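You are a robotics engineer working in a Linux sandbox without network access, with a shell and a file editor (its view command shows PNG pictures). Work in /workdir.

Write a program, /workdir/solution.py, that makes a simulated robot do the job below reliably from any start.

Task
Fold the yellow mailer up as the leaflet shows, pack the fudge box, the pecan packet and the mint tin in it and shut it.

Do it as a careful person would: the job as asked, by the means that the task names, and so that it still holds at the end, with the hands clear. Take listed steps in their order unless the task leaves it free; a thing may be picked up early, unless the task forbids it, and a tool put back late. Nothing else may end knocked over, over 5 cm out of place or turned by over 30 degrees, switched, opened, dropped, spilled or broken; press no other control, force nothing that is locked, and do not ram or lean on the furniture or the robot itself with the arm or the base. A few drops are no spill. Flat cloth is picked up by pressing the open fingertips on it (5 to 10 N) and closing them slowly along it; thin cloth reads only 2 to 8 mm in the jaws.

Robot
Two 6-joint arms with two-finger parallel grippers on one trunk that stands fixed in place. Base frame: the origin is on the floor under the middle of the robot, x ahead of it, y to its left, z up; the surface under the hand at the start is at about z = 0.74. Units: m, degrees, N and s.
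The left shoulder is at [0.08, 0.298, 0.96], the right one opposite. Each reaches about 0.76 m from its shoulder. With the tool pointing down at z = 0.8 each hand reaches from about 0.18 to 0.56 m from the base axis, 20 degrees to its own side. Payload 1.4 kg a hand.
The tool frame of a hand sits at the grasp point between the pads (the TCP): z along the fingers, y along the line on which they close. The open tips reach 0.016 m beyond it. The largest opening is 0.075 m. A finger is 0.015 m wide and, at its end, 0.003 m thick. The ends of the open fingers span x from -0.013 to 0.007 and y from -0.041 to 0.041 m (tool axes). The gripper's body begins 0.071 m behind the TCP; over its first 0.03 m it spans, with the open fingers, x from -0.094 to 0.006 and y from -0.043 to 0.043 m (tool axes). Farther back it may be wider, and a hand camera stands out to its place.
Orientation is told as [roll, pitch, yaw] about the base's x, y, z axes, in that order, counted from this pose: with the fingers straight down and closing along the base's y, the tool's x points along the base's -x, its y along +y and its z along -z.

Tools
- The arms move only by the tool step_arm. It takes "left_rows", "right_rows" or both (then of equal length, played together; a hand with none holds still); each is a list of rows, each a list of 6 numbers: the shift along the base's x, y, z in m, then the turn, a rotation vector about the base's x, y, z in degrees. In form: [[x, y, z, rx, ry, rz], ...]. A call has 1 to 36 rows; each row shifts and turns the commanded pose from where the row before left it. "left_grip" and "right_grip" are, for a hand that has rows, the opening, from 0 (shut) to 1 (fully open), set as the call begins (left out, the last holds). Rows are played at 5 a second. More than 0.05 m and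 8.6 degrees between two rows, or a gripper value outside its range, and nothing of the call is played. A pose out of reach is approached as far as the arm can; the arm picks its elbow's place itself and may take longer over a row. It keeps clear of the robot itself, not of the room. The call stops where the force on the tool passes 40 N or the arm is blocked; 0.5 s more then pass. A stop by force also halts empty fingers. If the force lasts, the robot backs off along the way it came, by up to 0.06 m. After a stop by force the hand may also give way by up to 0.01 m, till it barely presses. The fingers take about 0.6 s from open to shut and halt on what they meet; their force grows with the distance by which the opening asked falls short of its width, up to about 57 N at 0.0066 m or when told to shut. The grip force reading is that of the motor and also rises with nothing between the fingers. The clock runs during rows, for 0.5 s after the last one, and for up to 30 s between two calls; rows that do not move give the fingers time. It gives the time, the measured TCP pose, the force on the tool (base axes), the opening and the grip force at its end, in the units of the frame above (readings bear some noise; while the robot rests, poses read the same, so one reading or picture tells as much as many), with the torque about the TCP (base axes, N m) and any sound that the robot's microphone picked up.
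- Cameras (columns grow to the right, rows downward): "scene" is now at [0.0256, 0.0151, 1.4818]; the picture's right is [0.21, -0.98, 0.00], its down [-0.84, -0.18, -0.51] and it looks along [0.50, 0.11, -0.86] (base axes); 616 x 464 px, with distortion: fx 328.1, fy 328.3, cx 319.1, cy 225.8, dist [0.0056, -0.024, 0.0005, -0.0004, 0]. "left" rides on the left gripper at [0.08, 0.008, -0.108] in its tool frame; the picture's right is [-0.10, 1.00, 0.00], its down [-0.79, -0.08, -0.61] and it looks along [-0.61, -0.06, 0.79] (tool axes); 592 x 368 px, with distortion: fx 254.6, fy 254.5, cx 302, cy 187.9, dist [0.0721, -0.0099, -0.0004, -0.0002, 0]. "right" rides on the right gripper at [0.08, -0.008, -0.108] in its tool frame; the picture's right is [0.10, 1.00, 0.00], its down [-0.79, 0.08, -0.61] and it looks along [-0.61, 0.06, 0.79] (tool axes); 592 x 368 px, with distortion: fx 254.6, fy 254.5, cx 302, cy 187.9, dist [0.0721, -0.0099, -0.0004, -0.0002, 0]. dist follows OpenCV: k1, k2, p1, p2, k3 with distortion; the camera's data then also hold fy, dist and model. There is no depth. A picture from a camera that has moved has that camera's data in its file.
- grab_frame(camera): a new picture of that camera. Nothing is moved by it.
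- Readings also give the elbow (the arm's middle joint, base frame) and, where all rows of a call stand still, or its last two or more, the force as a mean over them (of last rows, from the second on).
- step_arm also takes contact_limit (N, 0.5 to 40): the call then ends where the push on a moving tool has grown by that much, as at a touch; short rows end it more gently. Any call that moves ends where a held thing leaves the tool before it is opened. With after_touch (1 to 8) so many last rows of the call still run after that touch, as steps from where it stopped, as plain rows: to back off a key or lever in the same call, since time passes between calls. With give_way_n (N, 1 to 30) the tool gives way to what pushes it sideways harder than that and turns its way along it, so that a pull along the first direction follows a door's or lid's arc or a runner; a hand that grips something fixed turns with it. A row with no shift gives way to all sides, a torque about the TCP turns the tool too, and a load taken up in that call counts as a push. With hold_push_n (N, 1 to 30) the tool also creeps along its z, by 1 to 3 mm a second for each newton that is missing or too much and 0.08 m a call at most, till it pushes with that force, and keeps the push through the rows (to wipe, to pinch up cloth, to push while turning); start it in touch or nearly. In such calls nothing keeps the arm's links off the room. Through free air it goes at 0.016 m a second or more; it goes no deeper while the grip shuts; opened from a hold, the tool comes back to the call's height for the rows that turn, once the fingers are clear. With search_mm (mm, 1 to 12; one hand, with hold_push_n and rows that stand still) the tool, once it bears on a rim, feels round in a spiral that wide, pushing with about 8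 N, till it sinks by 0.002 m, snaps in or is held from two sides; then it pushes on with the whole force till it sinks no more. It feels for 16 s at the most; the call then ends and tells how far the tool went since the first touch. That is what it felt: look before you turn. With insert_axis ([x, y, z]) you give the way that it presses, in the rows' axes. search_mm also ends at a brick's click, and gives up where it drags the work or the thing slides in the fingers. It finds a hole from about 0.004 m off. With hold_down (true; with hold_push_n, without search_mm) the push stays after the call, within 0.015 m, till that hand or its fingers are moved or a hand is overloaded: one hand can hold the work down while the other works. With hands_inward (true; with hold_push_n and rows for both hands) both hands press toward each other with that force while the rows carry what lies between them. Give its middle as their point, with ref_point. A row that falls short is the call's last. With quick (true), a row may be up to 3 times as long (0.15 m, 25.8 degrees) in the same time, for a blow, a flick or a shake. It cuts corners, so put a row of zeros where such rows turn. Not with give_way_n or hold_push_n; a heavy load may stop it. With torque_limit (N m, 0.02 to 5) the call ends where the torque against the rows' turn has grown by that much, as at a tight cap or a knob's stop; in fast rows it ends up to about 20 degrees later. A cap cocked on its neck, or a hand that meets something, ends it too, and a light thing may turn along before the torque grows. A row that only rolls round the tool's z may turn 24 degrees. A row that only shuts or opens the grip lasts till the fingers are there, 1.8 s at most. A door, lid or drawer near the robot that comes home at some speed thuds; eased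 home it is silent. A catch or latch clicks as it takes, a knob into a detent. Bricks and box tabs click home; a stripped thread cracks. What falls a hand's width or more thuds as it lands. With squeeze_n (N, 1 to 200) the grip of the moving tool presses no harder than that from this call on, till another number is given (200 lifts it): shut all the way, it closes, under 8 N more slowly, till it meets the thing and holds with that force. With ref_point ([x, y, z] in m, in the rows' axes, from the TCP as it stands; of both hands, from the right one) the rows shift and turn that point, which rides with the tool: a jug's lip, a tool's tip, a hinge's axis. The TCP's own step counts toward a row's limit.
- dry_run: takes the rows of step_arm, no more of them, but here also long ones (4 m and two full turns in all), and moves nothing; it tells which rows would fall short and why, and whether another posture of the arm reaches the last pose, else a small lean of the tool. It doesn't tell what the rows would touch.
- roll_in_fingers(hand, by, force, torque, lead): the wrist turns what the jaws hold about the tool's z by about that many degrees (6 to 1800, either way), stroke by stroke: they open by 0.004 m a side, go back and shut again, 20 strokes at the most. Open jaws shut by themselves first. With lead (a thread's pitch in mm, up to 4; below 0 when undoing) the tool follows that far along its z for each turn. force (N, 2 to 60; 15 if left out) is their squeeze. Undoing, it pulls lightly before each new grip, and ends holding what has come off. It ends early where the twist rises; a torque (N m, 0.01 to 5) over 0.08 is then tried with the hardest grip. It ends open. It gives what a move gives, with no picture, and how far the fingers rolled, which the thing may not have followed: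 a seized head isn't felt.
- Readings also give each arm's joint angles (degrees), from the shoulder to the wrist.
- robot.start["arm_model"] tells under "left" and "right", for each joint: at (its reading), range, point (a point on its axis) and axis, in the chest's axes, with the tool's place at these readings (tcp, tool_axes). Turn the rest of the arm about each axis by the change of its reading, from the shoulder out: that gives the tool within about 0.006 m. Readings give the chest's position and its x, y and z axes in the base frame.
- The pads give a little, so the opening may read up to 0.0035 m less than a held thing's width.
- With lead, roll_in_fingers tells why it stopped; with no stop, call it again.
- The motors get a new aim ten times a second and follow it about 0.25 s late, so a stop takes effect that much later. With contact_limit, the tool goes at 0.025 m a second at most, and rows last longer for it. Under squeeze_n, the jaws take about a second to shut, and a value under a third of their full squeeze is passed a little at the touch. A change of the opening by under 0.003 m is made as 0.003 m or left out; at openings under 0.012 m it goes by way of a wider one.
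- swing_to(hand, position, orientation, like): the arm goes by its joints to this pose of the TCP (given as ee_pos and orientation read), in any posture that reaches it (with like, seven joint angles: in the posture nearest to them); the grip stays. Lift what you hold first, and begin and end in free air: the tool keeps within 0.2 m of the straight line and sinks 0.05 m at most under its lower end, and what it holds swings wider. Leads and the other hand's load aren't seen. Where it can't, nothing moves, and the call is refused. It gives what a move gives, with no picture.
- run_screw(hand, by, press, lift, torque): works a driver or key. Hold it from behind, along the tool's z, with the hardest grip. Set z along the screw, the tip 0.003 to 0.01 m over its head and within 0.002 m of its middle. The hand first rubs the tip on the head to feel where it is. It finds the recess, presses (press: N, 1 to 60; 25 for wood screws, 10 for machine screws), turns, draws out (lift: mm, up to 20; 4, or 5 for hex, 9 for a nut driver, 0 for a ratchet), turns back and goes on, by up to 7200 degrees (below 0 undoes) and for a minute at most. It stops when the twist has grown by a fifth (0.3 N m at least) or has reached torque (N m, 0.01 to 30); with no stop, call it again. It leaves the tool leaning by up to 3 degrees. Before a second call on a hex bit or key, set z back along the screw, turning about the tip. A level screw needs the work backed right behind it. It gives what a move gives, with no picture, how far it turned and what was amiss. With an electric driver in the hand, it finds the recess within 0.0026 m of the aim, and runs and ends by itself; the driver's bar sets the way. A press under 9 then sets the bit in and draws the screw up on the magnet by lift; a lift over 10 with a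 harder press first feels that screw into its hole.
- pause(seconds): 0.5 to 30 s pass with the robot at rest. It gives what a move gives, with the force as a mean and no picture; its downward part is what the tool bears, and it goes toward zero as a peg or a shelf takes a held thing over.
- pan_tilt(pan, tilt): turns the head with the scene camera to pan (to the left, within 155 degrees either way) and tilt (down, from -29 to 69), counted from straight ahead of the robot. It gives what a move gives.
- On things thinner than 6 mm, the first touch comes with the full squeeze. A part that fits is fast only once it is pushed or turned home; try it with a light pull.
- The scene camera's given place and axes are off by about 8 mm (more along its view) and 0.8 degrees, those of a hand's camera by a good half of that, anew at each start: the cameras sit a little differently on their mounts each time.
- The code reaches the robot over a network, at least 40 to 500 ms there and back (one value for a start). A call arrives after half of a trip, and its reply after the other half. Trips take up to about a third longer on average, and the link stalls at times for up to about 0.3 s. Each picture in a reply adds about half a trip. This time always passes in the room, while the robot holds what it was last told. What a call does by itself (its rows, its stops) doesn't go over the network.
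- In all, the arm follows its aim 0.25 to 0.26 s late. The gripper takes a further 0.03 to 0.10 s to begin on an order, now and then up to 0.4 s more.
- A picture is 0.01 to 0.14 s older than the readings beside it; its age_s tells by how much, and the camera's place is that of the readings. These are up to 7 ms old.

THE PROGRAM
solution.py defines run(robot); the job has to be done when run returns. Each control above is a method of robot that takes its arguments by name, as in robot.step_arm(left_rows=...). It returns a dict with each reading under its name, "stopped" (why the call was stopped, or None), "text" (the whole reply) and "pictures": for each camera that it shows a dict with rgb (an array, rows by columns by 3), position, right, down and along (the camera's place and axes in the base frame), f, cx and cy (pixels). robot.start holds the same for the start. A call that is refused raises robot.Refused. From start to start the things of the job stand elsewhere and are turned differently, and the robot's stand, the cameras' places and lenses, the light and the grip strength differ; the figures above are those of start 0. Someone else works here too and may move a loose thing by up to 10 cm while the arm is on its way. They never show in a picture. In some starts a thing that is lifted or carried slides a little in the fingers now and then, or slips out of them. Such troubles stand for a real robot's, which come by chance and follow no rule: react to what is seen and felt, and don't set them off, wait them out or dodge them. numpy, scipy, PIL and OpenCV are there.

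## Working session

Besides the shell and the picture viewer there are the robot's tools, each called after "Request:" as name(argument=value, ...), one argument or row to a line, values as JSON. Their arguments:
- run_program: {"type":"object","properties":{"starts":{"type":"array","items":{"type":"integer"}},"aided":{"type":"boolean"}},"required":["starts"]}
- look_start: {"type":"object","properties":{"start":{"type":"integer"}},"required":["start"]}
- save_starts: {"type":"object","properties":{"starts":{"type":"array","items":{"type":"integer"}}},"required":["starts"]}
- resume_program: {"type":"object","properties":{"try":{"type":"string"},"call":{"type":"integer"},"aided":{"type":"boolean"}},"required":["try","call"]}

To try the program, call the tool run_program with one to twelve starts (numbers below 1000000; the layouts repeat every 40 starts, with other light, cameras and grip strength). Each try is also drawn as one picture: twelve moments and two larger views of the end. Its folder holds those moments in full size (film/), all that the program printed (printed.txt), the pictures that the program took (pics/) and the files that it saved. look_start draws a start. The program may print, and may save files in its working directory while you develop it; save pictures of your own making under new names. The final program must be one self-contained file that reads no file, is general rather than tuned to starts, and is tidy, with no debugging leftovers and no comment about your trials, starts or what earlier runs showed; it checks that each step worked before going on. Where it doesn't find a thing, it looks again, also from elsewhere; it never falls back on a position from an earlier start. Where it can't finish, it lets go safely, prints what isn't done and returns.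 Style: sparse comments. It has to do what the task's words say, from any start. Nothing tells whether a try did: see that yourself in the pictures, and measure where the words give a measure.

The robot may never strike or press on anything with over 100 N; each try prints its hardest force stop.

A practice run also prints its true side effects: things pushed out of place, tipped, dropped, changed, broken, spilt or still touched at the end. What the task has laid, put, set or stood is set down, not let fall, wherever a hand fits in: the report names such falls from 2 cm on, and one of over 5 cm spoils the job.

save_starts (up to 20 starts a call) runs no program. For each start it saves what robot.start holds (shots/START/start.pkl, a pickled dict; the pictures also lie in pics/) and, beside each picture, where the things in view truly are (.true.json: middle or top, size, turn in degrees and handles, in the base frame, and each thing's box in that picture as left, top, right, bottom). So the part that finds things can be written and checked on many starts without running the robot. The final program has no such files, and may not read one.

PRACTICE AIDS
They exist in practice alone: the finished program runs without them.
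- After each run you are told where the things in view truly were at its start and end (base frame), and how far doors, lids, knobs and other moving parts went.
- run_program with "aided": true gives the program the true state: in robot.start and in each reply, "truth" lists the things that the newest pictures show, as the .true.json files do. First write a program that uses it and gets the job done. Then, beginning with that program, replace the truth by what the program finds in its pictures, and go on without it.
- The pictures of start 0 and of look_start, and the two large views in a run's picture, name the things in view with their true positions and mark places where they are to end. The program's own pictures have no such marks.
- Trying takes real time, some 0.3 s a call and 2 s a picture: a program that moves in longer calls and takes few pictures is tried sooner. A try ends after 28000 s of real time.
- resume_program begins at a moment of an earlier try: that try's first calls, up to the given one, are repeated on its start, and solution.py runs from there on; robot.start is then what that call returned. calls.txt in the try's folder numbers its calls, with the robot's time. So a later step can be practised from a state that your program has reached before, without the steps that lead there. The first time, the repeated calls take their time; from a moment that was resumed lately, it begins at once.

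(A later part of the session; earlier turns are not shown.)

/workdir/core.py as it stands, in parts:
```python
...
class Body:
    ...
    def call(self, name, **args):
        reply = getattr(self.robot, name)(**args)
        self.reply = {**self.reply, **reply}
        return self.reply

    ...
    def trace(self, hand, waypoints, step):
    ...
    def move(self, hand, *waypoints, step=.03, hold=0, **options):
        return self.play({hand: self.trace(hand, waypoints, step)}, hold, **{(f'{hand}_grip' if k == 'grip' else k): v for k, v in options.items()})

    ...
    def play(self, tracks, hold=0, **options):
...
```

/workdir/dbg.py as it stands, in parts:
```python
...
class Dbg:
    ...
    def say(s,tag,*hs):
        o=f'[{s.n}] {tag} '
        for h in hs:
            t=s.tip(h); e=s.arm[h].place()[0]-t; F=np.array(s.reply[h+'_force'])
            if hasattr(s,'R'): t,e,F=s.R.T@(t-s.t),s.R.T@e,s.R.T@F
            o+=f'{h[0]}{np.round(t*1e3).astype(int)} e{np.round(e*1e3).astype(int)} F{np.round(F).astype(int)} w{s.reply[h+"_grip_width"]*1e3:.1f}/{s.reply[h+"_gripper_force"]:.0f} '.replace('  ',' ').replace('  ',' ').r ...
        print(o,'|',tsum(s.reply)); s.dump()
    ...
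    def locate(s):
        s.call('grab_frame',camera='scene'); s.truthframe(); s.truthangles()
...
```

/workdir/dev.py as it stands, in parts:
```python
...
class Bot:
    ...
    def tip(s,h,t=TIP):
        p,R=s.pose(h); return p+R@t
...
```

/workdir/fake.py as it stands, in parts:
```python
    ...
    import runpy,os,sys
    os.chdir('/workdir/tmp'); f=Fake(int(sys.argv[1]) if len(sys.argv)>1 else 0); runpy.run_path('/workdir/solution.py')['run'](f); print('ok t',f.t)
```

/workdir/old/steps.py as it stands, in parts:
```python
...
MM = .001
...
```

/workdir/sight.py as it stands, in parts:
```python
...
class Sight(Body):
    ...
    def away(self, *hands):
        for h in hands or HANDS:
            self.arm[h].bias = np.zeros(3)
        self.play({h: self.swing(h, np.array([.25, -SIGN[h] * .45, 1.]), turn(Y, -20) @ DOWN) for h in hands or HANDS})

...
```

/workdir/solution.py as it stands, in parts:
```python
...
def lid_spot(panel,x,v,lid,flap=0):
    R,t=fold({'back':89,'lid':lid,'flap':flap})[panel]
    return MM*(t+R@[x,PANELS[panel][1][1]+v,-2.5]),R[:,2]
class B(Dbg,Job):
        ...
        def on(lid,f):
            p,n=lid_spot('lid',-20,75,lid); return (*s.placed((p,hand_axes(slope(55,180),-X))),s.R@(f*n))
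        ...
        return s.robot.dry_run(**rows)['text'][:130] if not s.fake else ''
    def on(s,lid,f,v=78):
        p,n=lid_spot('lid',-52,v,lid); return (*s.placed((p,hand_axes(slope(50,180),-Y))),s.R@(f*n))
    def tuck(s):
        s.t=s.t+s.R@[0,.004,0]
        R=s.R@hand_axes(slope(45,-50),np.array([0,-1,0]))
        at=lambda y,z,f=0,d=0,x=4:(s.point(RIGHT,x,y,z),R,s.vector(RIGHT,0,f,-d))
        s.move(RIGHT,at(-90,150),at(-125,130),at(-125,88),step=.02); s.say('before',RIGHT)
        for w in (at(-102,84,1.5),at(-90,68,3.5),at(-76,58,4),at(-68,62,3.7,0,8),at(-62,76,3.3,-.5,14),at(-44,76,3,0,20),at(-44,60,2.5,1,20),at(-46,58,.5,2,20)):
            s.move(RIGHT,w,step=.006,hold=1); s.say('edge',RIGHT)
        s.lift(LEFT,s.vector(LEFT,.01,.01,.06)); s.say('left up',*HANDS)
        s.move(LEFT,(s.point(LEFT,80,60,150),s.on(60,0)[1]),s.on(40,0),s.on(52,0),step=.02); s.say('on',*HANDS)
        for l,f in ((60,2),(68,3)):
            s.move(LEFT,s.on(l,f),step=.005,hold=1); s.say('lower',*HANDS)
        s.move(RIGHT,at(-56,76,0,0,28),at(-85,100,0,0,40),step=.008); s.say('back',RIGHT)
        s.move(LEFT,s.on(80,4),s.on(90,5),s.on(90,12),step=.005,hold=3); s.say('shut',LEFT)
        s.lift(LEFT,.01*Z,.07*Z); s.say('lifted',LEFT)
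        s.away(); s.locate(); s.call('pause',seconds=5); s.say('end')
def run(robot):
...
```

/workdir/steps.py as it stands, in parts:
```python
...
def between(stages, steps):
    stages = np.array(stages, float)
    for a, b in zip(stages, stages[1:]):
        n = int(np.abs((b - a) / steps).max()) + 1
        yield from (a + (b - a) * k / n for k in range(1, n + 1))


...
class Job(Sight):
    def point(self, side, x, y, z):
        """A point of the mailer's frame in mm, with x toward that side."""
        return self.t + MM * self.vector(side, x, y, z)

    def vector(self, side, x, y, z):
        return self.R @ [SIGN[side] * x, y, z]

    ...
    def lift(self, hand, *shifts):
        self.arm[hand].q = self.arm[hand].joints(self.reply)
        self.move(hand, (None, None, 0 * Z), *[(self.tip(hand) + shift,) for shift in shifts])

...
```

```bash
cd /workdir; python3 - <<'E'
s=open('solution.py').read()
s=s.replace("lid_spot('lid',-52,v,lid)","lid_spot('lid',-38,v,lid)").replace("def on(s,lid,f,v=78)","def on(s,lid,f,v=84)")
s=s.replace("d=0,x=4:","d=0,x=-7:")
i=s.index("        for w in (at(-102,84,1.5)"); k=s.index("        s.lift(LEFT,.01*Z,.07*Z)")
s=s[:i]+'''        for w in (at(-102,84,1.5),at(-90,68,3.5),at(-74,62,4),at(-60,71,3.5),at(-44,71,3.3),at(-44,56,2.5,1),at(-46,54,1,3)):
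            s.move(RIGHT,w,step=.006,hold=1); s.say('edge',RIGHT)
        s.lift(LEFT,s.vector(LEFT,.01,.01,.06)); s.say('left up',*HANDS)
        s.move(LEFT,(s.point(LEFT,80,60,150),s.on(60,0)[1]),s.on(35,0),s.on(48,0),step=.02); s.say('on',*HANDS)
        for l,f in ((58,4),(66,6),(68,8)):
            s.move(LEFT,s.on(l,f),step=.005,hold=1); s.say('lower',*HANDS)
        s.play({RIGHT:s.trace(RIGHT,[at(-52,68,0,0,0),at(-66,86,0,0,12)],.006),LEFT:s.trace(LEFT,[s.on(76,7)],.003)},1); s.say('back',*HANDS)
        s.move(RIGHT,at(-100,120,0,0,50))
        s.move(LEFT,s.on(82,6),s.on(90,7),s.on(90,14),step=.005,hold=3); s.say('shut',LEFT)
'''+s[k:]
open('solution.py','w').write(s)
E
python3 fake.py | grep -v '^\['
```

```text
ok t 38.2
```

Request:
resume_program(
  try="078_start0",
  call=354,
  aided=true,
)

```text
start 0: the program ran to its end; ended at 771 s after 20 calls; force stops 0; side effects: none; picture: runs/081_start0/film.png
truly, at the start (base frame, m): yellow mailer middle [0.4, 0.108, 0.741], turned -89.0 degrees; fudge box middle [0.301, 0.407, 0.749], turned -158.0 degrees; yellow mailer inside top [0.404, 0.108, 0.743], turned -89.0 degrees; pecan packet middle [0.553, 0.327, 0.748], turned -106.0 degrees; mint tin middle [0.438, -0.321, 0.748], turned 178.0 degrees; yellow mailer right front ear middle [0.317, -0.007, 0.741], turned to -0.0 degrees (shut 90.0, open 0.0); yellow mailer left front ear middle [0.313, 0.22, 0.741], turned to -0.0 degrees (shut 90.0, open 0.0); yellow mailer right outer wall middle [0.402, -0.018, 0.741], turned to -0.0 degrees (shut 90.0, open 0.0); yellow mailer front wall middle [0.314, 0.106, 0.741], turned to 0.0 degrees (shut 90.0, open 0.0); yellow mailer right wall top middle [0.403, -0.054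, 0.741], turned to 0.0 degrees (shut 90.0, open 0.0); yellow mailer left wall top middle [0.398, 0.27, 0.741], turned to 0.0 degrees (shut 90.0, open 0.0); yellow mailer right inner wall middle [0.403, -0.089, 0.741], turned to 0.0 degrees (shut 90.0, open 0.0); yellow mailer left inner wall middle [0.397, 0.305, 0.741], turned to 0.0 degrees (shut 90.0, open 0.0); yellow mailer left outer wall middle [0.398, 0.234, 0.741], turned to -0.0 degrees (shut 90.0, open 0.0); yellow mailer left back ear middle [0.483, 0.223, 0.741], turned to 0.0 degrees (shut 90.0, open 0.0); yellow mailer right back ear middle [0.487, -0.004, 0.741], turned to 0.0 degrees (shut 90.0, open 0.0)
truly, at the end (base frame, m): yellow mailer middle [0.46, 0.0, 0.741], turned -77.0 degrees; yellow mailer inside top [0.464, 0.001, 0.743], turned -77.0 degrees; pecan packet middle [0.466, -0.007, 0.769], turned -166.0 degrees; mint tin middle [0.462, -0.005, 0.786], turned -163.0 degrees
truly, parts that move: yellow mailer right front ear turns from 90 (shut) to 0 (open) degrees: -0 at the start, -0 to -0 on the way, -0 at the end; yellow mailer left front ear turns from 90 (shut) to 0 (open) degrees: -0 at the start, -0 to -0 on the way, -0 at the end; yellow mailer right outer wall turns from 90 (shut) to 0 (open) degrees: -0 at the start, -0 to 89.6 on the way, 89.6 at the end; yellow mailer front wall turns from 90 (shut) to 0 (open) degrees: 0 at the start, 0 to 91.2 on the way, 91.1 at the end; yellow mailer right wall top turns from 90 (shut) to 0 (open) degrees: 0 at the start, 0 to 87.3 on the way, 87.3 at the end; yellow mailer left wall top turns from 90 (shut) to 0 (open) degrees: 0 at the start, 0 to 86.6 on the way, 86.5 at the end; yellow mailer right inner wall turns from 90 (shut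) to 0 (open) degrees: 0 at the start, 0 to 92.1 on the way, 92.1 at the end; yellow mailer left inner wall turns from 90 (shut) to 0 (open) degrees: 0 at the start, 0 to 92.8 on the way, 92.8 at the end
1 B=91 lo=89.6 lt=86.6 li=92.8 ro=89.6 rt=87.3 ri=92.1 L=65 rw=89 T=53 
[358] edge r[-6 -77 61] e[-1 3 1] F[-1 -5 0] w0.0/43  | M[0.423, -0.008, 0.741] y-88 t0 F=91 B=91 lo=89.6 lt=86.6 li=92.8 ro=89.6 rt=87.3 ri=92.1 L=54 rw=88 T=87 
[359] edge r[-6 -67 67] e[-1 7 4] F[0 -6 -1] w0.0/42  | M[0.423, -0.008, 0.745] y-88 t3 F=91 B=91 lo=89.6 lt=86.6 li=92.8 ro=89.6 rt=87.3 ri=92.1 L=53 rw=88 T=93 
[360] edge r[-7 -53 66] e[0 9 5] F[0 -8 0] w0.0/43  | M[0.423, -0.008, 0.746] y-88 t5 F=91 B=90 lo=89.6 lt=86.6 li=92.8 ro=89.6 rt=87.3 ri=92.1 L=57 rw=88 T=104 
[361] edge r[-3 -55 57] e[-4 11 -1] F[6 -12 11] w0.0/43  | M[0.427, -0.009, 0.741] y-86 t0 F=91 B=86 lo=89.6 lt=86.6 li=92.8 ro=89.6 rt=87.3 ri=92.1 L=62 rw=88 T=100 
[362] edge r[-3 -56 57] e[-4 10 -3] F[6 -8 14] w0.0/42  | M[0.427, -0.009, 0.741] y-86 t0 F=91 B=86 lo=89.6 lt=86.6 li=92.8 ro=89.6 rt=87.3 ri=92.1 L=62 rw=88 T=101 
[363] left up l[2 92 50] e[4 6 16] F[0 0 -1] w0.0/42 r[-1 -56 43] e[-6 10 11] F[-1 0 2] w0.0/42  | M[0.447, -0.007, 0.741] y-84 t0 F=91 B=89 lo=89.6 lt=86.5 li=92.8 ro=89.6 rt=87.3 ri=92.1 L=66 rw=88 T=83 
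[364] on l[-41 -16 119] e[3 11 6] F[1 2 -1] w0.0/42 r[-1 -56 42] e[-6 10 12] F[-1 0 2] w0.0/43  | M[0.448, -0.007, 0.741] y-84 t0 F=91 B=90 lo=89.6 lt=86.5 li=92.8 ro=89.6 rt=87.3 ri=92.1 L=66 rw=89 T=82 
[365] lower l[-43 -29 102] e[5 15 12] F[1 4 1] w0.0/42 r[3 -61 36] e[-10 15 18] F[0 -1 0] w0.0/42  | M[0.453, -0.004, 0.741] y-81 t0 F=91 B=90 lo=89.6 lt=86.5 li=92.8 ro=89.6 rt=87.3 ri=92.1 L=73 rw=89 T=68 
[366] lower l[-48 -41 87] e[10 21 17] F[1 2 2] w0.0/42 r[5 -62 35] e[-12 16 19] F[0 -2 0] w0.0/42  | M[0.453, -0.003, 0.741] y-80 t0 F=91 B=91 lo=89.6 lt=86.5 li=92.8 ro=89.6 rt=87.3 ri=92.1 L=77 rw=89 T=63 
[367] lower l[-50 -48 81] e[12 27 20] F[1 1 1] w0.0/42 r[5 -62 35] e[-12 16 19] F[-1 -1 1] w0.0/42  | M[0.454, -0.003, 0.741] y-80 t0 F=91 B=91 lo=89.6 lt=86.5 li=92.8 ro=89.6 rt=87.3 ri=92.1 L=78 rw=89 T=61 
[368] back l[-51 -50 66] e[13 25 25] F[0 1 2] w0.0/42 r[12 -66 87] e[0 0 -1] F[-2 2 -1] w0.0/42  | M[0.46, 0.0, 0.741] y-77 t0 F=91 B=91 lo=89.6 lt=86.5 li=92.8 ro=89.6 rt=87.3 ri=92.1 L=85 rw=89 T=46 
[370] shut l[-51 -51 61] e[13 22 10] F[-3 -2 19] w0.0/42  | M[0.46, 0.0, 0.741] y-77 t0 F=91 B=91 lo=89.6 lt=86.5 li=92.8 ro=89.6 rt=87.3 ri=92.1 L=87 rw=89 T=42 
[371] lifted l[-48 -48 134] e[-3 -2 -4] F[0 0 -1] w0.0/42  | M[0.46, 0.0, 0.741] y-77 t0 F=91 B=91 lo=89.6 lt=86.5 li=92.8 ro=89.6 rt=87.3 ri=92.1 L=66 rw=89 T=45 
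[374] end  | M[0.46, 0.0, 0.741] y-77 t0
```

```bash
cd /workdir; python3 - <<'E'
s=open('solution.py').read()
s=s.replace("for w in (at(-102,84,1.5),at(-90,68,3.5),at(-74,62,4),at(-60,71,3.5),at(-44,71,3.3),at(-44,56,2.5,1),at(-46,54,1,3)):",
"for w in (at(-102,84,1.5),at(-90,68,3.5),at(-75,60,4),at(-80,83,2),at(-60,84,3.5),at(-43,84,3.5),at(-43,62,3,0),at(-44,60,2,3)):")
open('solution.py','w').write(s)
E
python3 fake.py | grep -v '^\['
```

```text
ok t 40.300000000000004
```

Request:
resume_program(
  try="078_start0",
  call=354,
  aided=true,
)

```text
start 0: the program ran to its end; ended at 773 s after 21 calls; force stops 0; side effects: none; picture: runs/082_start0/film.png
truly, at the start (base frame, m): yellow mailer middle [0.4, 0.108, 0.741], turned -89.0 degrees; fudge box middle [0.301, 0.407, 0.749], turned -158.0 degrees; yellow mailer inside top [0.404, 0.108, 0.743], turned -89.0 degrees; pecan packet middle [0.553, 0.327, 0.748], turned -106.0 degrees; mint tin middle [0.438, -0.321, 0.748], turned 178.0 degrees; yellow mailer right front ear middle [0.317, -0.007, 0.741], turned to -0.0 degrees (shut 90.0, open 0.0); yellow mailer left front ear middle [0.313, 0.22, 0.741], turned to -0.0 degrees (shut 90.0, open 0.0); yellow mailer right outer wall middle [0.402, -0.018, 0.741], turned to -0.0 degrees (shut 90.0, open 0.0); yellow mailer front wall middle [0.314, 0.106, 0.741], turned to 0.0 degrees (shut 90.0, open 0.0); yellow mailer right wall top middle [0.403, -0.054, 0.741], turned to 0.0 degrees (shut 90.0, open 0.0); yellow mailer left wall top middle [0.398, 0.27, 0.741], turned to 0.0 degrees (shut 90.0, open 0.0); yellow mailer right inner wall middle [0.403, -0.089, 0.741], turned to 0.0 degrees (shut 90.0, open 0.0); yellow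 mailer left inner wall middle [0.397, 0.305, 0.741], turned to 0.0 degrees (shut 90.0, open 0.0); yellow mailer left outer wall middle [0.398, 0.234, 0.741], turned to -0.0 degrees (shut 90.0, open 0.0); yellow mailer left back ear middle [0.483, 0.223, 0.741], turned to 0.0 degrees (shut 90.0, open 0.0); yellow mailer right back ear middle [0.487, -0.004, 0.741], turned to 0.0 degrees (shut 90.0, open 0.0)
truly, at the end (base frame, m): yellow mailer middle [0.468, -0.004, 0.741], turned -76.0 degrees; yellow mailer inside top [0.472, -0.003, 0.743], turned -76.0 degrees; pecan packet middle [0.475, -0.011, 0.769], turned -165.0 degrees; mint tin middle [0.471, -0.009, 0.786], turned -162.0 degrees
truly, parts that move: yellow mailer right front ear turns from 90 (shut) to 0 (open) degrees: -0 at the start, -0 to -0 on the way, -0 at the end; yellow mailer left front ear turns from 90 (shut) to 0 (open) degrees: -0 at the start, -0 to -0 on the way, -0 at the end; yellow mailer right outer wall turns from 90 (shut) to 0 (open) degrees: -0 at the start, -0 to 89.6 on the way, 89.6 at the end; yellow mailer front wall turns from 90 (shut) to 0 (open) degrees: 0 at the start, 0 to 91.2 on the way, 91 at the end; yellow mailer right wall top turns from 90 (shut) to 0 (open) degrees: 0 at the start, 0 to 87.3 on the way, 87.3 at the end; yellow mailer left wall top turns from 90 (shut) to 0 (open) degrees: 0 at the start, 0 to 86.6 on the way, 86.6 at the end; yellow mailer right inner wall turns from 90 (shut) to 0 (open) degrees: 0 at the start, 0 to 92.1 on the way, 92.1 at the end; yellow mailer left inner wall turns from 90 (shut) to 0 (open) degrees: 0 at the start, 0 to 92.8 on the way, 92.8 at the end
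F=91 B=91 lo=89.6 lt=86.6 li=92.8 ro=89.6 rt=87.3 ri=92.1 L=54 rw=88 T=87 
[359] edge r[-5 -89 76] e[-2 9 7] F[0 -3 -1] w0.0/43  | M[0.423, -0.008, 0.742] y-88 t0 F=91 B=91 lo=89.6 lt=86.6 li=92.8 ro=89.6 rt=87.3 ri=92.1 L=53 rw=88 T=70 
[360] edge r[-5 -67 80] e[-2 7 4] F[0 -6 0] w0.0/42  | M[0.424, -0.008, 0.748] y-88 t7 F=91 B=91 lo=89.6 lt=86.6 li=92.8 ro=89.6 rt=87.3 ri=92.1 L=53 rw=88 T=85 
[361] edge r[-4 -46 81] e[-3 3 3] F[0 -5 1] w0.0/43  | M[0.425, -0.008, 0.754] y-88 t13 F=91 B=91 lo=89.6 lt=86.6 li=92.8 ro=89.6 rt=87.3 ri=92.1 L=53 rw=88 T=98 
[362] edge r[-6 -48 61] e[-1 5 1] F[0 -4 2] w0.0/43  | M[0.435, -0.012, 0.741] y-84 t0 F=91 B=91 lo=89.6 lt=86.6 li=92.8 ro=89.6 rt=87.3 ri=92.1 L=52 rw=88 T=105 
[363] edge r[-2 -53 52] e[-5 9 8] F[-1 -2 1] w0.0/42  | M[0.437, -0.012, 0.741] y-83 t0 F=91 B=91 lo=89.6 lt=86.6 li=92.8 ro=89.6 rt=87.3 ri=92.1 L=58 rw=88 T=100 
[364] left up l[4 104 52] e[2 2 14] F[1 1 -1] w0.0/42 r[1 -50 51] e[-8 6 9] F[-1 -1 1] w0.0/43  | M[0.453, -0.011, 0.741] y-81 t0 F=91 B=91 lo=89.6 lt=86.6 li=92.8 ro=89.6 rt=87.3 ri=92.1 L=60 rw=88 T=85 
[365] on l[-40 -14 121] e[2 9 5] F[1 2 0] w0.0/42 r[2 -51 49] e[-9 7 11] F[0 -1 0] w0.0/43  | M[0.458, -0.01, 0.741] y-81 t0 F=91 B=91 lo=89.6 lt=86.6 li=92.8 ro=89.6 rt=87.3 ri=92.1 L=62 rw=88 T=78 
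[366] lower l[-44 -32 99] e[6 18 15] F[0 2 0] w0.0/42 r[6 -55 44] e[-13 11 16] F[0 -1 1] w0.0/42  | M[0.464, -0.007, 0.741] y-78 t0 F=91 B=91 lo=89.6 lt=86.6 li=92.8 ro=89.6 rt=87.3 ri=92.1 L=70 rw=89 T=63 
[367] lower l[-47 -44 87] e[9 24 17] F[1 2 3] w0.0/42 r[6 -54 44] e[-13 10 16] F[0 0 0] w0.0/43  | M[0.466, -0.005, 0.741] y-77 t0 F=91 B=91 lo=89.6 lt=86.6 li=92.8 ro=89.6 rt=87.3 ri=92.1 L=74 rw=89 T=59 
[368] lower l[-49 -48 82] e[11 27 20] F[0 1 3] w0.0/41 r[6 -54 44] e[-13 10 16] F[1 1 0] w0.0/42  | M[0.466, -0.005, 0.741] y-76 t0 F=91 B=91 lo=89.6 lt=86.6 li=92.8 ro=89.6 rt=87.3 ri=92.1 L=75 rw=89 T=58 
[369] back l[-50 -51 66] e[12 25 24] F[0 0 3] w0.0/42 r[12 -66 88] e[0 0 -2] F[-1 1 0] w0.0/43  | M[0.468, -0.004, 0.741] y-76 t0 F=91 B=91 lo=89.6 lt=86.6 li=92.8 ro=89.6 rt=87.3 ri=92.1 L=83 rw=89 T=45 
[371] shut l[-50 -51 56] e[12 23 14] F[-3 -2 19] w0.0/42  | M[0.468, -0.004, 0.741] y-76 t0 F=91 B=91 lo=89.6 lt=86.6 li=92.8 ro=89.6 rt=87.3 ri=92.1 L=87 rw=89 T=36 
[372] lifted l[-48 -49 128] e[-2 -2 -2] F[0 0 0] w0.0/42  | M[0.468, -0.004, 0.741] y-76 t0 F=91 B=91 lo=89.6 lt=86.6 li=92.8 ro=89.6 rt=87.3 ri=92.1 L=66 rw=89 T=46 
[375] end  | M[0.468, -0.004, 0.741] y-76 t0
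```

```bash
cd /workdir; python3 - <<'E'
s=open('solution.py').read()
i=s.index("        for w in (at(-102,84,1.5)"); k=s.index("        s.away(); s.locate(); s.call('pause'")
s=s[:i]+'''        s.move(LEFT,(s.tip(LEFT)-.002*Z,None,s.vector(LEFT,0,-3.5,-14)),hold=1); s.say('braced',LEFT)
        for w in (at(-102,84,1.5),at(-90,68,3.5),at(-75,60,4),at(-80,83,2),at(-64,92,3.5),at(-48,98,5.5),at(-50,84,5.5,2),at(-52,72,5.5,2.5)):
            s.move(RIGHT,w,step=.006,hold=1); s.say('edge',*HANDS)
        s.move(RIGHT,at(-62,76),at(-80,90),at(-70,130),step=.012); s.say('back',RIGHT)
        s.move(RIGHT,at(-28,130),at(-30,100,0,2),at(-34,70,0,5),at(-34,70,0,12),step=.008,hold=3); s.say('shut',*HANDS)
        s.lift(RIGHT,.01*Z,.07*Z); s.say('lifted',RIGHT); s.lift(LEFT,s.vector(LEFT,.03,.01,.1))
'''+s[k:]
open('solution.py','w').write(s)
E
python3 fake.py | grep -v '^\['
```

```text
ok t 34.900000000000006
```

Request:
resume_program(
  try="078_start0",
  call=354,
  aided=true,
)

```text
start 0: the program ran to its end; ended at 767 s after 17 calls; force stops 0; side effects: none; picture: runs/083_start0/film.png
truly, at the start (base frame, m): yellow mailer middle [0.4, 0.108, 0.741], turned -89.0 degrees; fudge box middle [0.301, 0.407, 0.749], turned -158.0 degrees; yellow mailer inside top [0.404, 0.108, 0.743], turned -89.0 degrees; pecan packet middle [0.553, 0.327, 0.748], turned -106.0 degrees; mint tin middle [0.438, -0.321, 0.748], turned 178.0 degrees; yellow mailer right front ear middle [0.317, -0.007, 0.741], turned to -0.0 degrees (shut 90.0, open 0.0); yellow mailer left front ear middle [0.313, 0.22, 0.741], turned to -0.0 degrees (shut 90.0, open 0.0); yellow mailer right outer wall middle [0.402, -0.018, 0.741], turned to -0.0 degrees (shut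 90.0, open 0.0); yellow mailer front wall middle [0.314, 0.106, 0.741], turned to 0.0 degrees (shut 90.0, open 0.0); yellow mailer right wall top middle [0.403, -0.054, 0.741], turned to 0.0 degrees (shut 90.0, open 0.0); yellow mailer left wall top middle [0.398, 0.27, 0.741], turned to 0.0 degrees (shut 90.0, open 0.0); yellow mailer right inner wall middle [0.403, -0.089, 0.741], turned to 0.0 degrees (shut 90.0, open 0.0); yellow mailer left inner wall middle [0.397, 0.305, 0.741], turned to 0.0 degrees (shut 90.0, open 0.0); yellow mailer left outer wall middle [0.398, 0.234, 0.741], turned to -0.0 degrees (shut 90.0, open 0.0); yellow mailer left back ear middle [0.483, 0.223, 0.741], turned to 0.0 degrees (shut 90.0, open 0.0); yellow mailer right back ear middle [0.487, -0.004, 0.741], turned to 0.0 degrees (shut 90.0, open 0.0)
truly, at the end (base frame, m): yellow mailer middle [0.434, -0.021, 0.741], turned -72.0 degrees; fudge box middle [0.432, -0.023, 0.752], turned -160.0 degrees; pecan packet middle [0.441, -0.028, 0.769], turned -160.0 degrees; mint tin middle [0.437, -0.025, 0.786], turned -157.0 degrees; yellow mailer left lid wing middle [0.421, 0.076, 0.848], turned to 52.7 degrees (shut 90.0, open 0.0)
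truly, parts that move: yellow mailer right front ear turns from 90 (shut) to 0 (open) degrees: -0 at the start, -0 to -0 on the way, -0 at the end; yellow mailer left front ear turns from 90 (shut) to 0 (open) degrees: -0 at the start, -0 to -0 on the way, -0 at the end; yellow mailer right outer wall turns from 90 (shut) to 0 (open) degrees: -0 at the start, -0 to 89.6 on the way, 89.6 at the end; yellow mailer front wall turns from 90 (shut) to 0 (open) degrees: 0 at the start, 0 to 90.7 on the way, 90 at the end; yellow mailer right wall top turns from 90 (shut) to 0 (open) degrees: 0 at the start, 0 to 87.3 on the way, 87.3 at the end; yellow mailer left wall top turns from 90 (shut) to 0 (open) degrees: 0 at the start, 0 to 86.6 on the way, 86.6 at the end; yellow mailer right inner wall turns from 90 (shut) to 0 (open) degrees: 0 at the start, 0 to 92.1 on the way, 92.1 at the end; yellow mailer left inner wall turns from 90 (shut) to 0 (open) degrees: 0 at the start, 0 to 92.8 on the way, 92.8 at the end
/42  | M[0.423, -0.008, 0.741] y-89 t0 F=91 B=91 lo=89.6 lt=86.6 li=92.8 ro=89.6 rt=87.3 ri=92.1 L=66 rw=89 T=23 
[356] braced l[17 74 6] e[0 3 -3] F[2 5 15] w0.0/41  | M[0.422, -0.008, 0.741] y-88 t0 F=91 B=91 lo=89.6 lt=86.6 li=92.8 ro=89.6 rt=87.3 ri=92.1 L=66 rw=89 T=23 
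[357] edge l[17 74 6] e[0 3 -2] F[2 6 15] w0.0/42 r[-5 -111 79] e[-2 9 5] F[2 -6 1] w0.0/43  | M[0.421, -0.008, 0.741] y-88 t0 F=91 B=91 lo=89.6 lt=86.6 li=92.8 ro=89.6 rt=87.3 ri=92.1 L=65 rw=89 T=34 
[358] edge l[17 74 6] e[0 3 -2] F[1 5 14] w0.0/42 r[-5 -102 62] e[-2 12 6] F[1 -7 0] w0.0/43  | M[0.421, -0.008, 0.741] y-88 t0 F=91 B=91 lo=89.6 lt=86.6 li=92.8 ro=89.6 rt=87.3 ri=92.1 L=63 rw=88 T=57 
[359] edge l[17 74 6] e[0 3 -3] F[3 7 15] w0.0/42 r[-5 -88 52] e[-2 13 8] F[0 -6 0] w0.0/42  | M[0.421, -0.008, 0.741] y-88 t0 F=91 B=91 lo=89.6 lt=86.6 li=92.8 ro=89.6 rt=87.3 ri=92.1 L=60 rw=88 T=78 
[360] edge l[16 75 7] e[1 2 -3] F[4 8 15] w0.0/42 r[-5 -94 74] e[-2 14 9] F[-1 -5 -2] w0.0/43  | M[0.421, -0.008, 0.741] y-88 t0 F=91 B=91 lo=89.6 lt=86.6 li=92.8 ro=89.6 rt=87.3 ri=92.1 L=55 rw=88 T=67 
[361] edge l[17 77 9] e[0 0 -5] F[3 7 15] w0.0/42 r[-5 -75 84] e[-2 11 8] F[1 -6 0] w0.0/43  | M[0.421, -0.008, 0.741] y-88 t0 F=91 B=91 lo=89.6 lt=86.6 li=92.8 ro=89.6 rt=87.3 ri=92.1 L=43 rw=88 T=86 
[362] edge l[17 82 12] e[0 -5 -8] F[1 7 13] w0.0/42 r[-6 -43 103] e[-1 -5 -5] F[0 -5 0] w0.0/43  | M[0.421, -0.008, 0.741] y-88 t0 F=91 B=91 lo=89.6 lt=86.6 li=92.8 ro=89.6 rt=87.3 ri=92.1 L=23 rw=82 T=108 
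[363] edge l[13 78 6] e[4 -1 -2] F[-1 3 14] w0.0/41 r[-5 -34 95] e[-2 -16 -11] F[-1 -3 1] w0.0/42  | M[0.417, -0.008, 0.741] y-86 t0 F=91 B=91 lo=89.6 lt=86.6 li=92.8 ro=89.6 rt=87.3 ri=92.1 L=21 rw=80 T=122 
[364] edge l[13 78 6] e[4 -1 -2] F[0 4 13] w0.0/42 r[-4 -29 85] e[-3 -23 -13] F[0 0 3] w0.0/43  | M[0.417, -0.008, 0.741] y-86 t0 F=91 B=91 lo=89.6 lt=86.6 li=92.8 ro=89.6 rt=87.3 ri=92.1 L=22 rw=80 T=128 
[365] back r[-9 -68 133] e[2 -2 -3] F[-1 -1 -2] w0.0/43  | M[0.417, -0.008, 0.741] y-86 t0 F=91 B=91 lo=89.6 lt=86.6 li=92.8 ro=89.6 rt=87.3 ri=92.1 L=22 rw=81 T=68 
[366] shut l[13 78 6] e[4 -1 -2] F[0 4 13] w0.0/42 r[5 -49 50] e[-12 15 20] F[1 -2 11] w0.0/43  | M[0.416, -0.009, 0.741] y-84 t0 F=90 B=90 lo=89.6 lt=86.6 li=92.8 ro=89.6 rt=87.3 ri=92.1 L=22 rw=54 T=133 
[367] lifted r[6 -57 118] e[-1 8 2] F[0 -2 -1] w0.0/42  | M[0.417, -0.011, 0.741] y-82 t0 F=90 B=90 lo=89.6 lt=86.6 li=92.8 ro=89.6 rt=87.3 ri=92.1 L=20 rw=53 T=84 
[371] end  | M[0.434, -0.021, 0.741] y-72 t0 lw=53
```

```bash
cd /workdir; python3 - <<'E'
s=open('solution.py').read()
i=s.index("        s.move(LEFT,(s.tip(LEFT)-.002*Z"); k=s.index("        s.move(RIGHT,at(-28,130)")
s=s[:i]+'''        s.move(LEFT,(None,None,s.vector(LEFT,0,-1.5,-14)),hold=1); s.say('braced',LEFT)
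        for w in (at(-102,84,1.5),at(-90,68,3.5),at(-76,57,4),at(-68,56,4)):
            s.move(RIGHT,w,step=.006,hold=1); s.say('edge',*HANDS)
        s.move(RIGHT,at(-85,58),at(-115,85),at(-105,135),at(-76,130),step=.015); s.say('back',RIGHT)
        def face(lid,flap,down=0):
            p,n=lid_spot('flap',0,37,lid,flap); p=p+.001*n-MM*np.array([7,6.5,3])
            return s.t+s.R@p,R,s.R@(n*np.interp(flap,[50,100],[0,4.2])-down*Z)
        for st in (((54,48,0),(54,85,0)),((54,85,0),(51,113,0)),((51,113,0),(58,113,1.5)),((58,113,1.5),(67,110,2.5))):
            s.move(RIGHT,*[face(*a) for a in between(st,(3,6,5))],hold=1); s.say('face',*HANDS)
        s.move(RIGHT,at(-66,72),at(-85,90),at(-70,130),step=.008); s.say('back',RIGHT)
'''+s[k:]
open('solution.py','w').write(s)
E
python3 fake.py | grep -v '^\['
```

```text
ok t 38.800000000000004
```

Request:
resume_program(
  try="078_start0",
  call=354,
  aided=true,
)

```text
start 0: the program ran to its end; ended at 771 s after 18 calls; force stops 0; side effects: none; picture: runs/084_start0/film.png
truly, at the start (base frame, m): yellow mailer middle [0.4, 0.108, 0.741], turned -89.0 degrees; fudge box middle [0.301, 0.407, 0.749], turned -158.0 degrees; yellow mailer inside top [0.404, 0.108, 0.743], turned -89.0 degrees; pecan packet middle [0.553, 0.327, 0.748], turned -106.0 degrees; mint tin middle [0.438, -0.321, 0.748], turned 178.0 degrees; yellow mailer right front ear middle [0.317, -0.007, 0.741], turned to -0.0 degrees (shut 90.0, open 0.0); yellow mailer left front ear middle [0.313, 0.22, 0.741], turned to -0.0 degrees (shut 90.0, open 0.0); yellow mailer right outer wall middle [0.402, -0.018, 0.741], turned to -0.0 degrees (shut 90.0, open 0.0); yellow mailer front wall middle [0.314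, 0.106, 0.741], turned to 0.0 degrees (shut 90.0, open 0.0); yellow mailer right wall top middle [0.403, -0.054, 0.741], turned to 0.0 degrees (shut 90.0, open 0.0); yellow mailer left wall top middle [0.398, 0.27, 0.741], turned to 0.0 degrees (shut 90.0, open 0.0); yellow mailer right inner wall middle [0.403, -0.089, 0.741], turned to 0.0 degrees (shut 90.0, open 0.0); yellow mailer left inner wall middle [0.397, 0.305, 0.741], turned to 0.0 degrees (shut 90.0, open 0.0); yellow mailer left outer wall middle [0.398, 0.234, 0.741], turned to -0.0 degrees (shut 90.0, open 0.0); yellow mailer left back ear middle [0.483, 0.223, 0.741], turned to 0.0 degrees (shut 90.0, open 0.0); yellow mailer right back ear middle [0.487, -0.004, 0.741], turned to 0.0 degrees (shut 90.0, open 0.0)
truly, at the end (base frame, m): yellow mailer middle [0.422, -0.009, 0.741], turned -87.0 degrees
truly, parts that move: yellow mailer right front ear turns from 90 (shut) to 0 (open) degrees: -0 at the start, -0 to -0 on the way, -0 at the end; yellow mailer left front ear turns from 90 (shut) to 0 (open) degrees: -0 at the start, -0 to -0 on the way, -0 at the end; yellow mailer right outer wall turns from 90 (shut) to 0 (open) degrees: -0 at the start, -0 to 89.6 on the way, 89.6 at the end; yellow mailer front wall turns from 90 (shut) to 0 (open) degrees: 0 at the start, 0 to 90.7 on the way, 89.3 at the end; yellow mailer right wall top turns from 90 (shut) to 0 (open) degrees: 0 at the start, 0 to 87.3 on the way, 87.3 at the end; yellow mailer left wall top turns from 90 (shut) to 0 (open) degrees: 0 at the start, 0 to 86.6 on the way, 86.6 at the end; yellow mailer right inner wall turns from 90 (shut) to 0 (open) degrees: 0 at the start, 0 to 92.1 on the way, 92.1 at the end; yellow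 mailer left inner wall turns from 90 (shut) to 0 (open) degrees: 0 at the start, 0 to 92.8 on the way, 92.8 at the end
-3] F[-2 -1 19] w0.0/41  | M[0.423, -0.008, 0.741] y-89 t0 F=91 B=91 lo=89.6 lt=86.6 li=92.8 ro=89.6 rt=87.3 ri=92.1 L=66 rw=89 T=23 
[357] edge l[17 75 6] e[5 7 -3] F[-2 0 18] w0.0/42 r[-5 -109 80] e[-2 7 4] F[1 -4 1] w0.0/42  | M[0.423, -0.008, 0.741] y-89 t0 F=91 B=91 lo=89.6 lt=86.6 li=92.8 ro=89.6 rt=87.3 ri=92.1 L=65 rw=89 T=33 
[358] edge l[17 75 6] e[5 7 -3] F[-2 1 19] w0.0/42 r[-5 -102 62] e[-2 12 6] F[1 -7 1] w0.0/42  | M[0.423, -0.008, 0.741] y-88 t0 F=91 B=91 lo=89.6 lt=86.6 li=92.8 ro=89.6 rt=87.3 ri=92.1 L=65 rw=89 T=53 
[359] edge l[17 75 6] e[5 7 -3] F[-2 1 19] w0.0/42 r[-3 -74 57] e[-4 -2 0] F[2 -5 1] w0.0/43  | M[0.424, -0.009, 0.741] y-87 t0 F=91 B=91 lo=89.6 lt=86.6 li=92.8 ro=89.6 rt=87.3 ri=92.1 L=55 rw=88 T=90 
[360] edge l[17 75 6] e[5 7 -3] F[-1 1 20] w0.0/42 r[-3 -67 54] e[-4 -1 2] F[0 -5 -1] w0.0/42  | M[0.424, -0.009, 0.741] y-87 t0 F=91 B=91 lo=89.6 lt=86.6 li=92.8 ro=89.6 rt=87.3 ri=92.1 L=54 rw=88 T=98 
[361] back r[-6 -75 131] e[-1 -1 -1] F[1 -2 0] w0.0/43  | M[0.423, -0.009, 0.741] y-87 t0 F=91 B=91 lo=89.6 lt=86.6 li=92.8 ro=89.6 rt=87.3 ri=92.1 L=55 rw=88 T=50 
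[362] face l[17 75 6] e[5 7 -3] F[-1 1 19] w0.0/41 r[-4 -67 96] e[-3 6 4] F[0 -3 2] w0.0/42  | M[0.423, -0.009, 0.741] y-87 t0 F=91 B=91 lo=89.6 lt=86.6 li=92.8 ro=89.6 rt=87.3 ri=92.1 L=58 rw=88 T=75 
[363] face l[17 75 6] e[5 7 -3] F[0 1 20] w0.0/42 r[-6 -49 94] e[-1 5 1] F[1 -6 2] w0.0/42  | M[0.424, -0.009, 0.741] y-87 t0 F=91 B=91 lo=89.6 lt=86.6 li=92.8 ro=89.6 rt=87.3 ri=92.1 L=56 rw=88 T=105 
[364] face l[17 75 6] e[5 7 -3] F[-2 0 20] w0.0/42 r[0 -49 78] e[-7 2 6] F[0 -3 2] w0.0/42  | M[0.424, -0.009, 0.741] y-87 t0 F=91 B=91 lo=89.6 lt=86.6 li=92.8 ro=89.6 rt=87.3 ri=92.1 L=56 rw=88 T=112 
[365] face l[17 75 6] e[5 7 -3] F[-1 1 18] w0.0/41 r[0 -54 65] e[-7 3 4] F[2 -7 7] w0.0/43  | M[0.424, -0.009, 0.741] y-87 t0 F=90 B=91 lo=89.6 lt=86.6 li=92.8 ro=89.6 rt=87.3 ri=92.1 L=63 rw=88 T=106 
[366] back r[-8 -68 132] e[1 -2 -2] F[0 0 -1] w0.0/43  | M[0.423, -0.009, 0.741] y-87 t0 F=90 B=91 lo=89.6 lt=86.6 li=92.8 ro=89.6 rt=87.3 ri=92.1 L=63 rw=88 T=106 
[367] shut l[17 76 5] e[5 6 -2] F[-1 0 19] w0.0/42 r[2 -42 65] e[-9 8 5] F[8 -5 22] w0.0/43  | M[0.424, -0.009, 0.741] y-87 t0 F=89 B=91 lo=89.6 lt=86.6 li=92.8 ro=89.6 rt=87.3 ri=92.1 L=92 rw=89 T=88 
[368] lifted r[-4 -33 147] e[6 -9 -12] F[0 1 0] w0.0/43  | M[0.424, -0.009, 0.741] y-87 t0 F=89 B=91 lo=89.6 lt=86.6 li=92.8 ro=89.6 rt=87.3 ri=92.1 L=92 rw=89 T=88 
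[372] end  | M[0.422, -0.009, 0.741] y-87 t0
```

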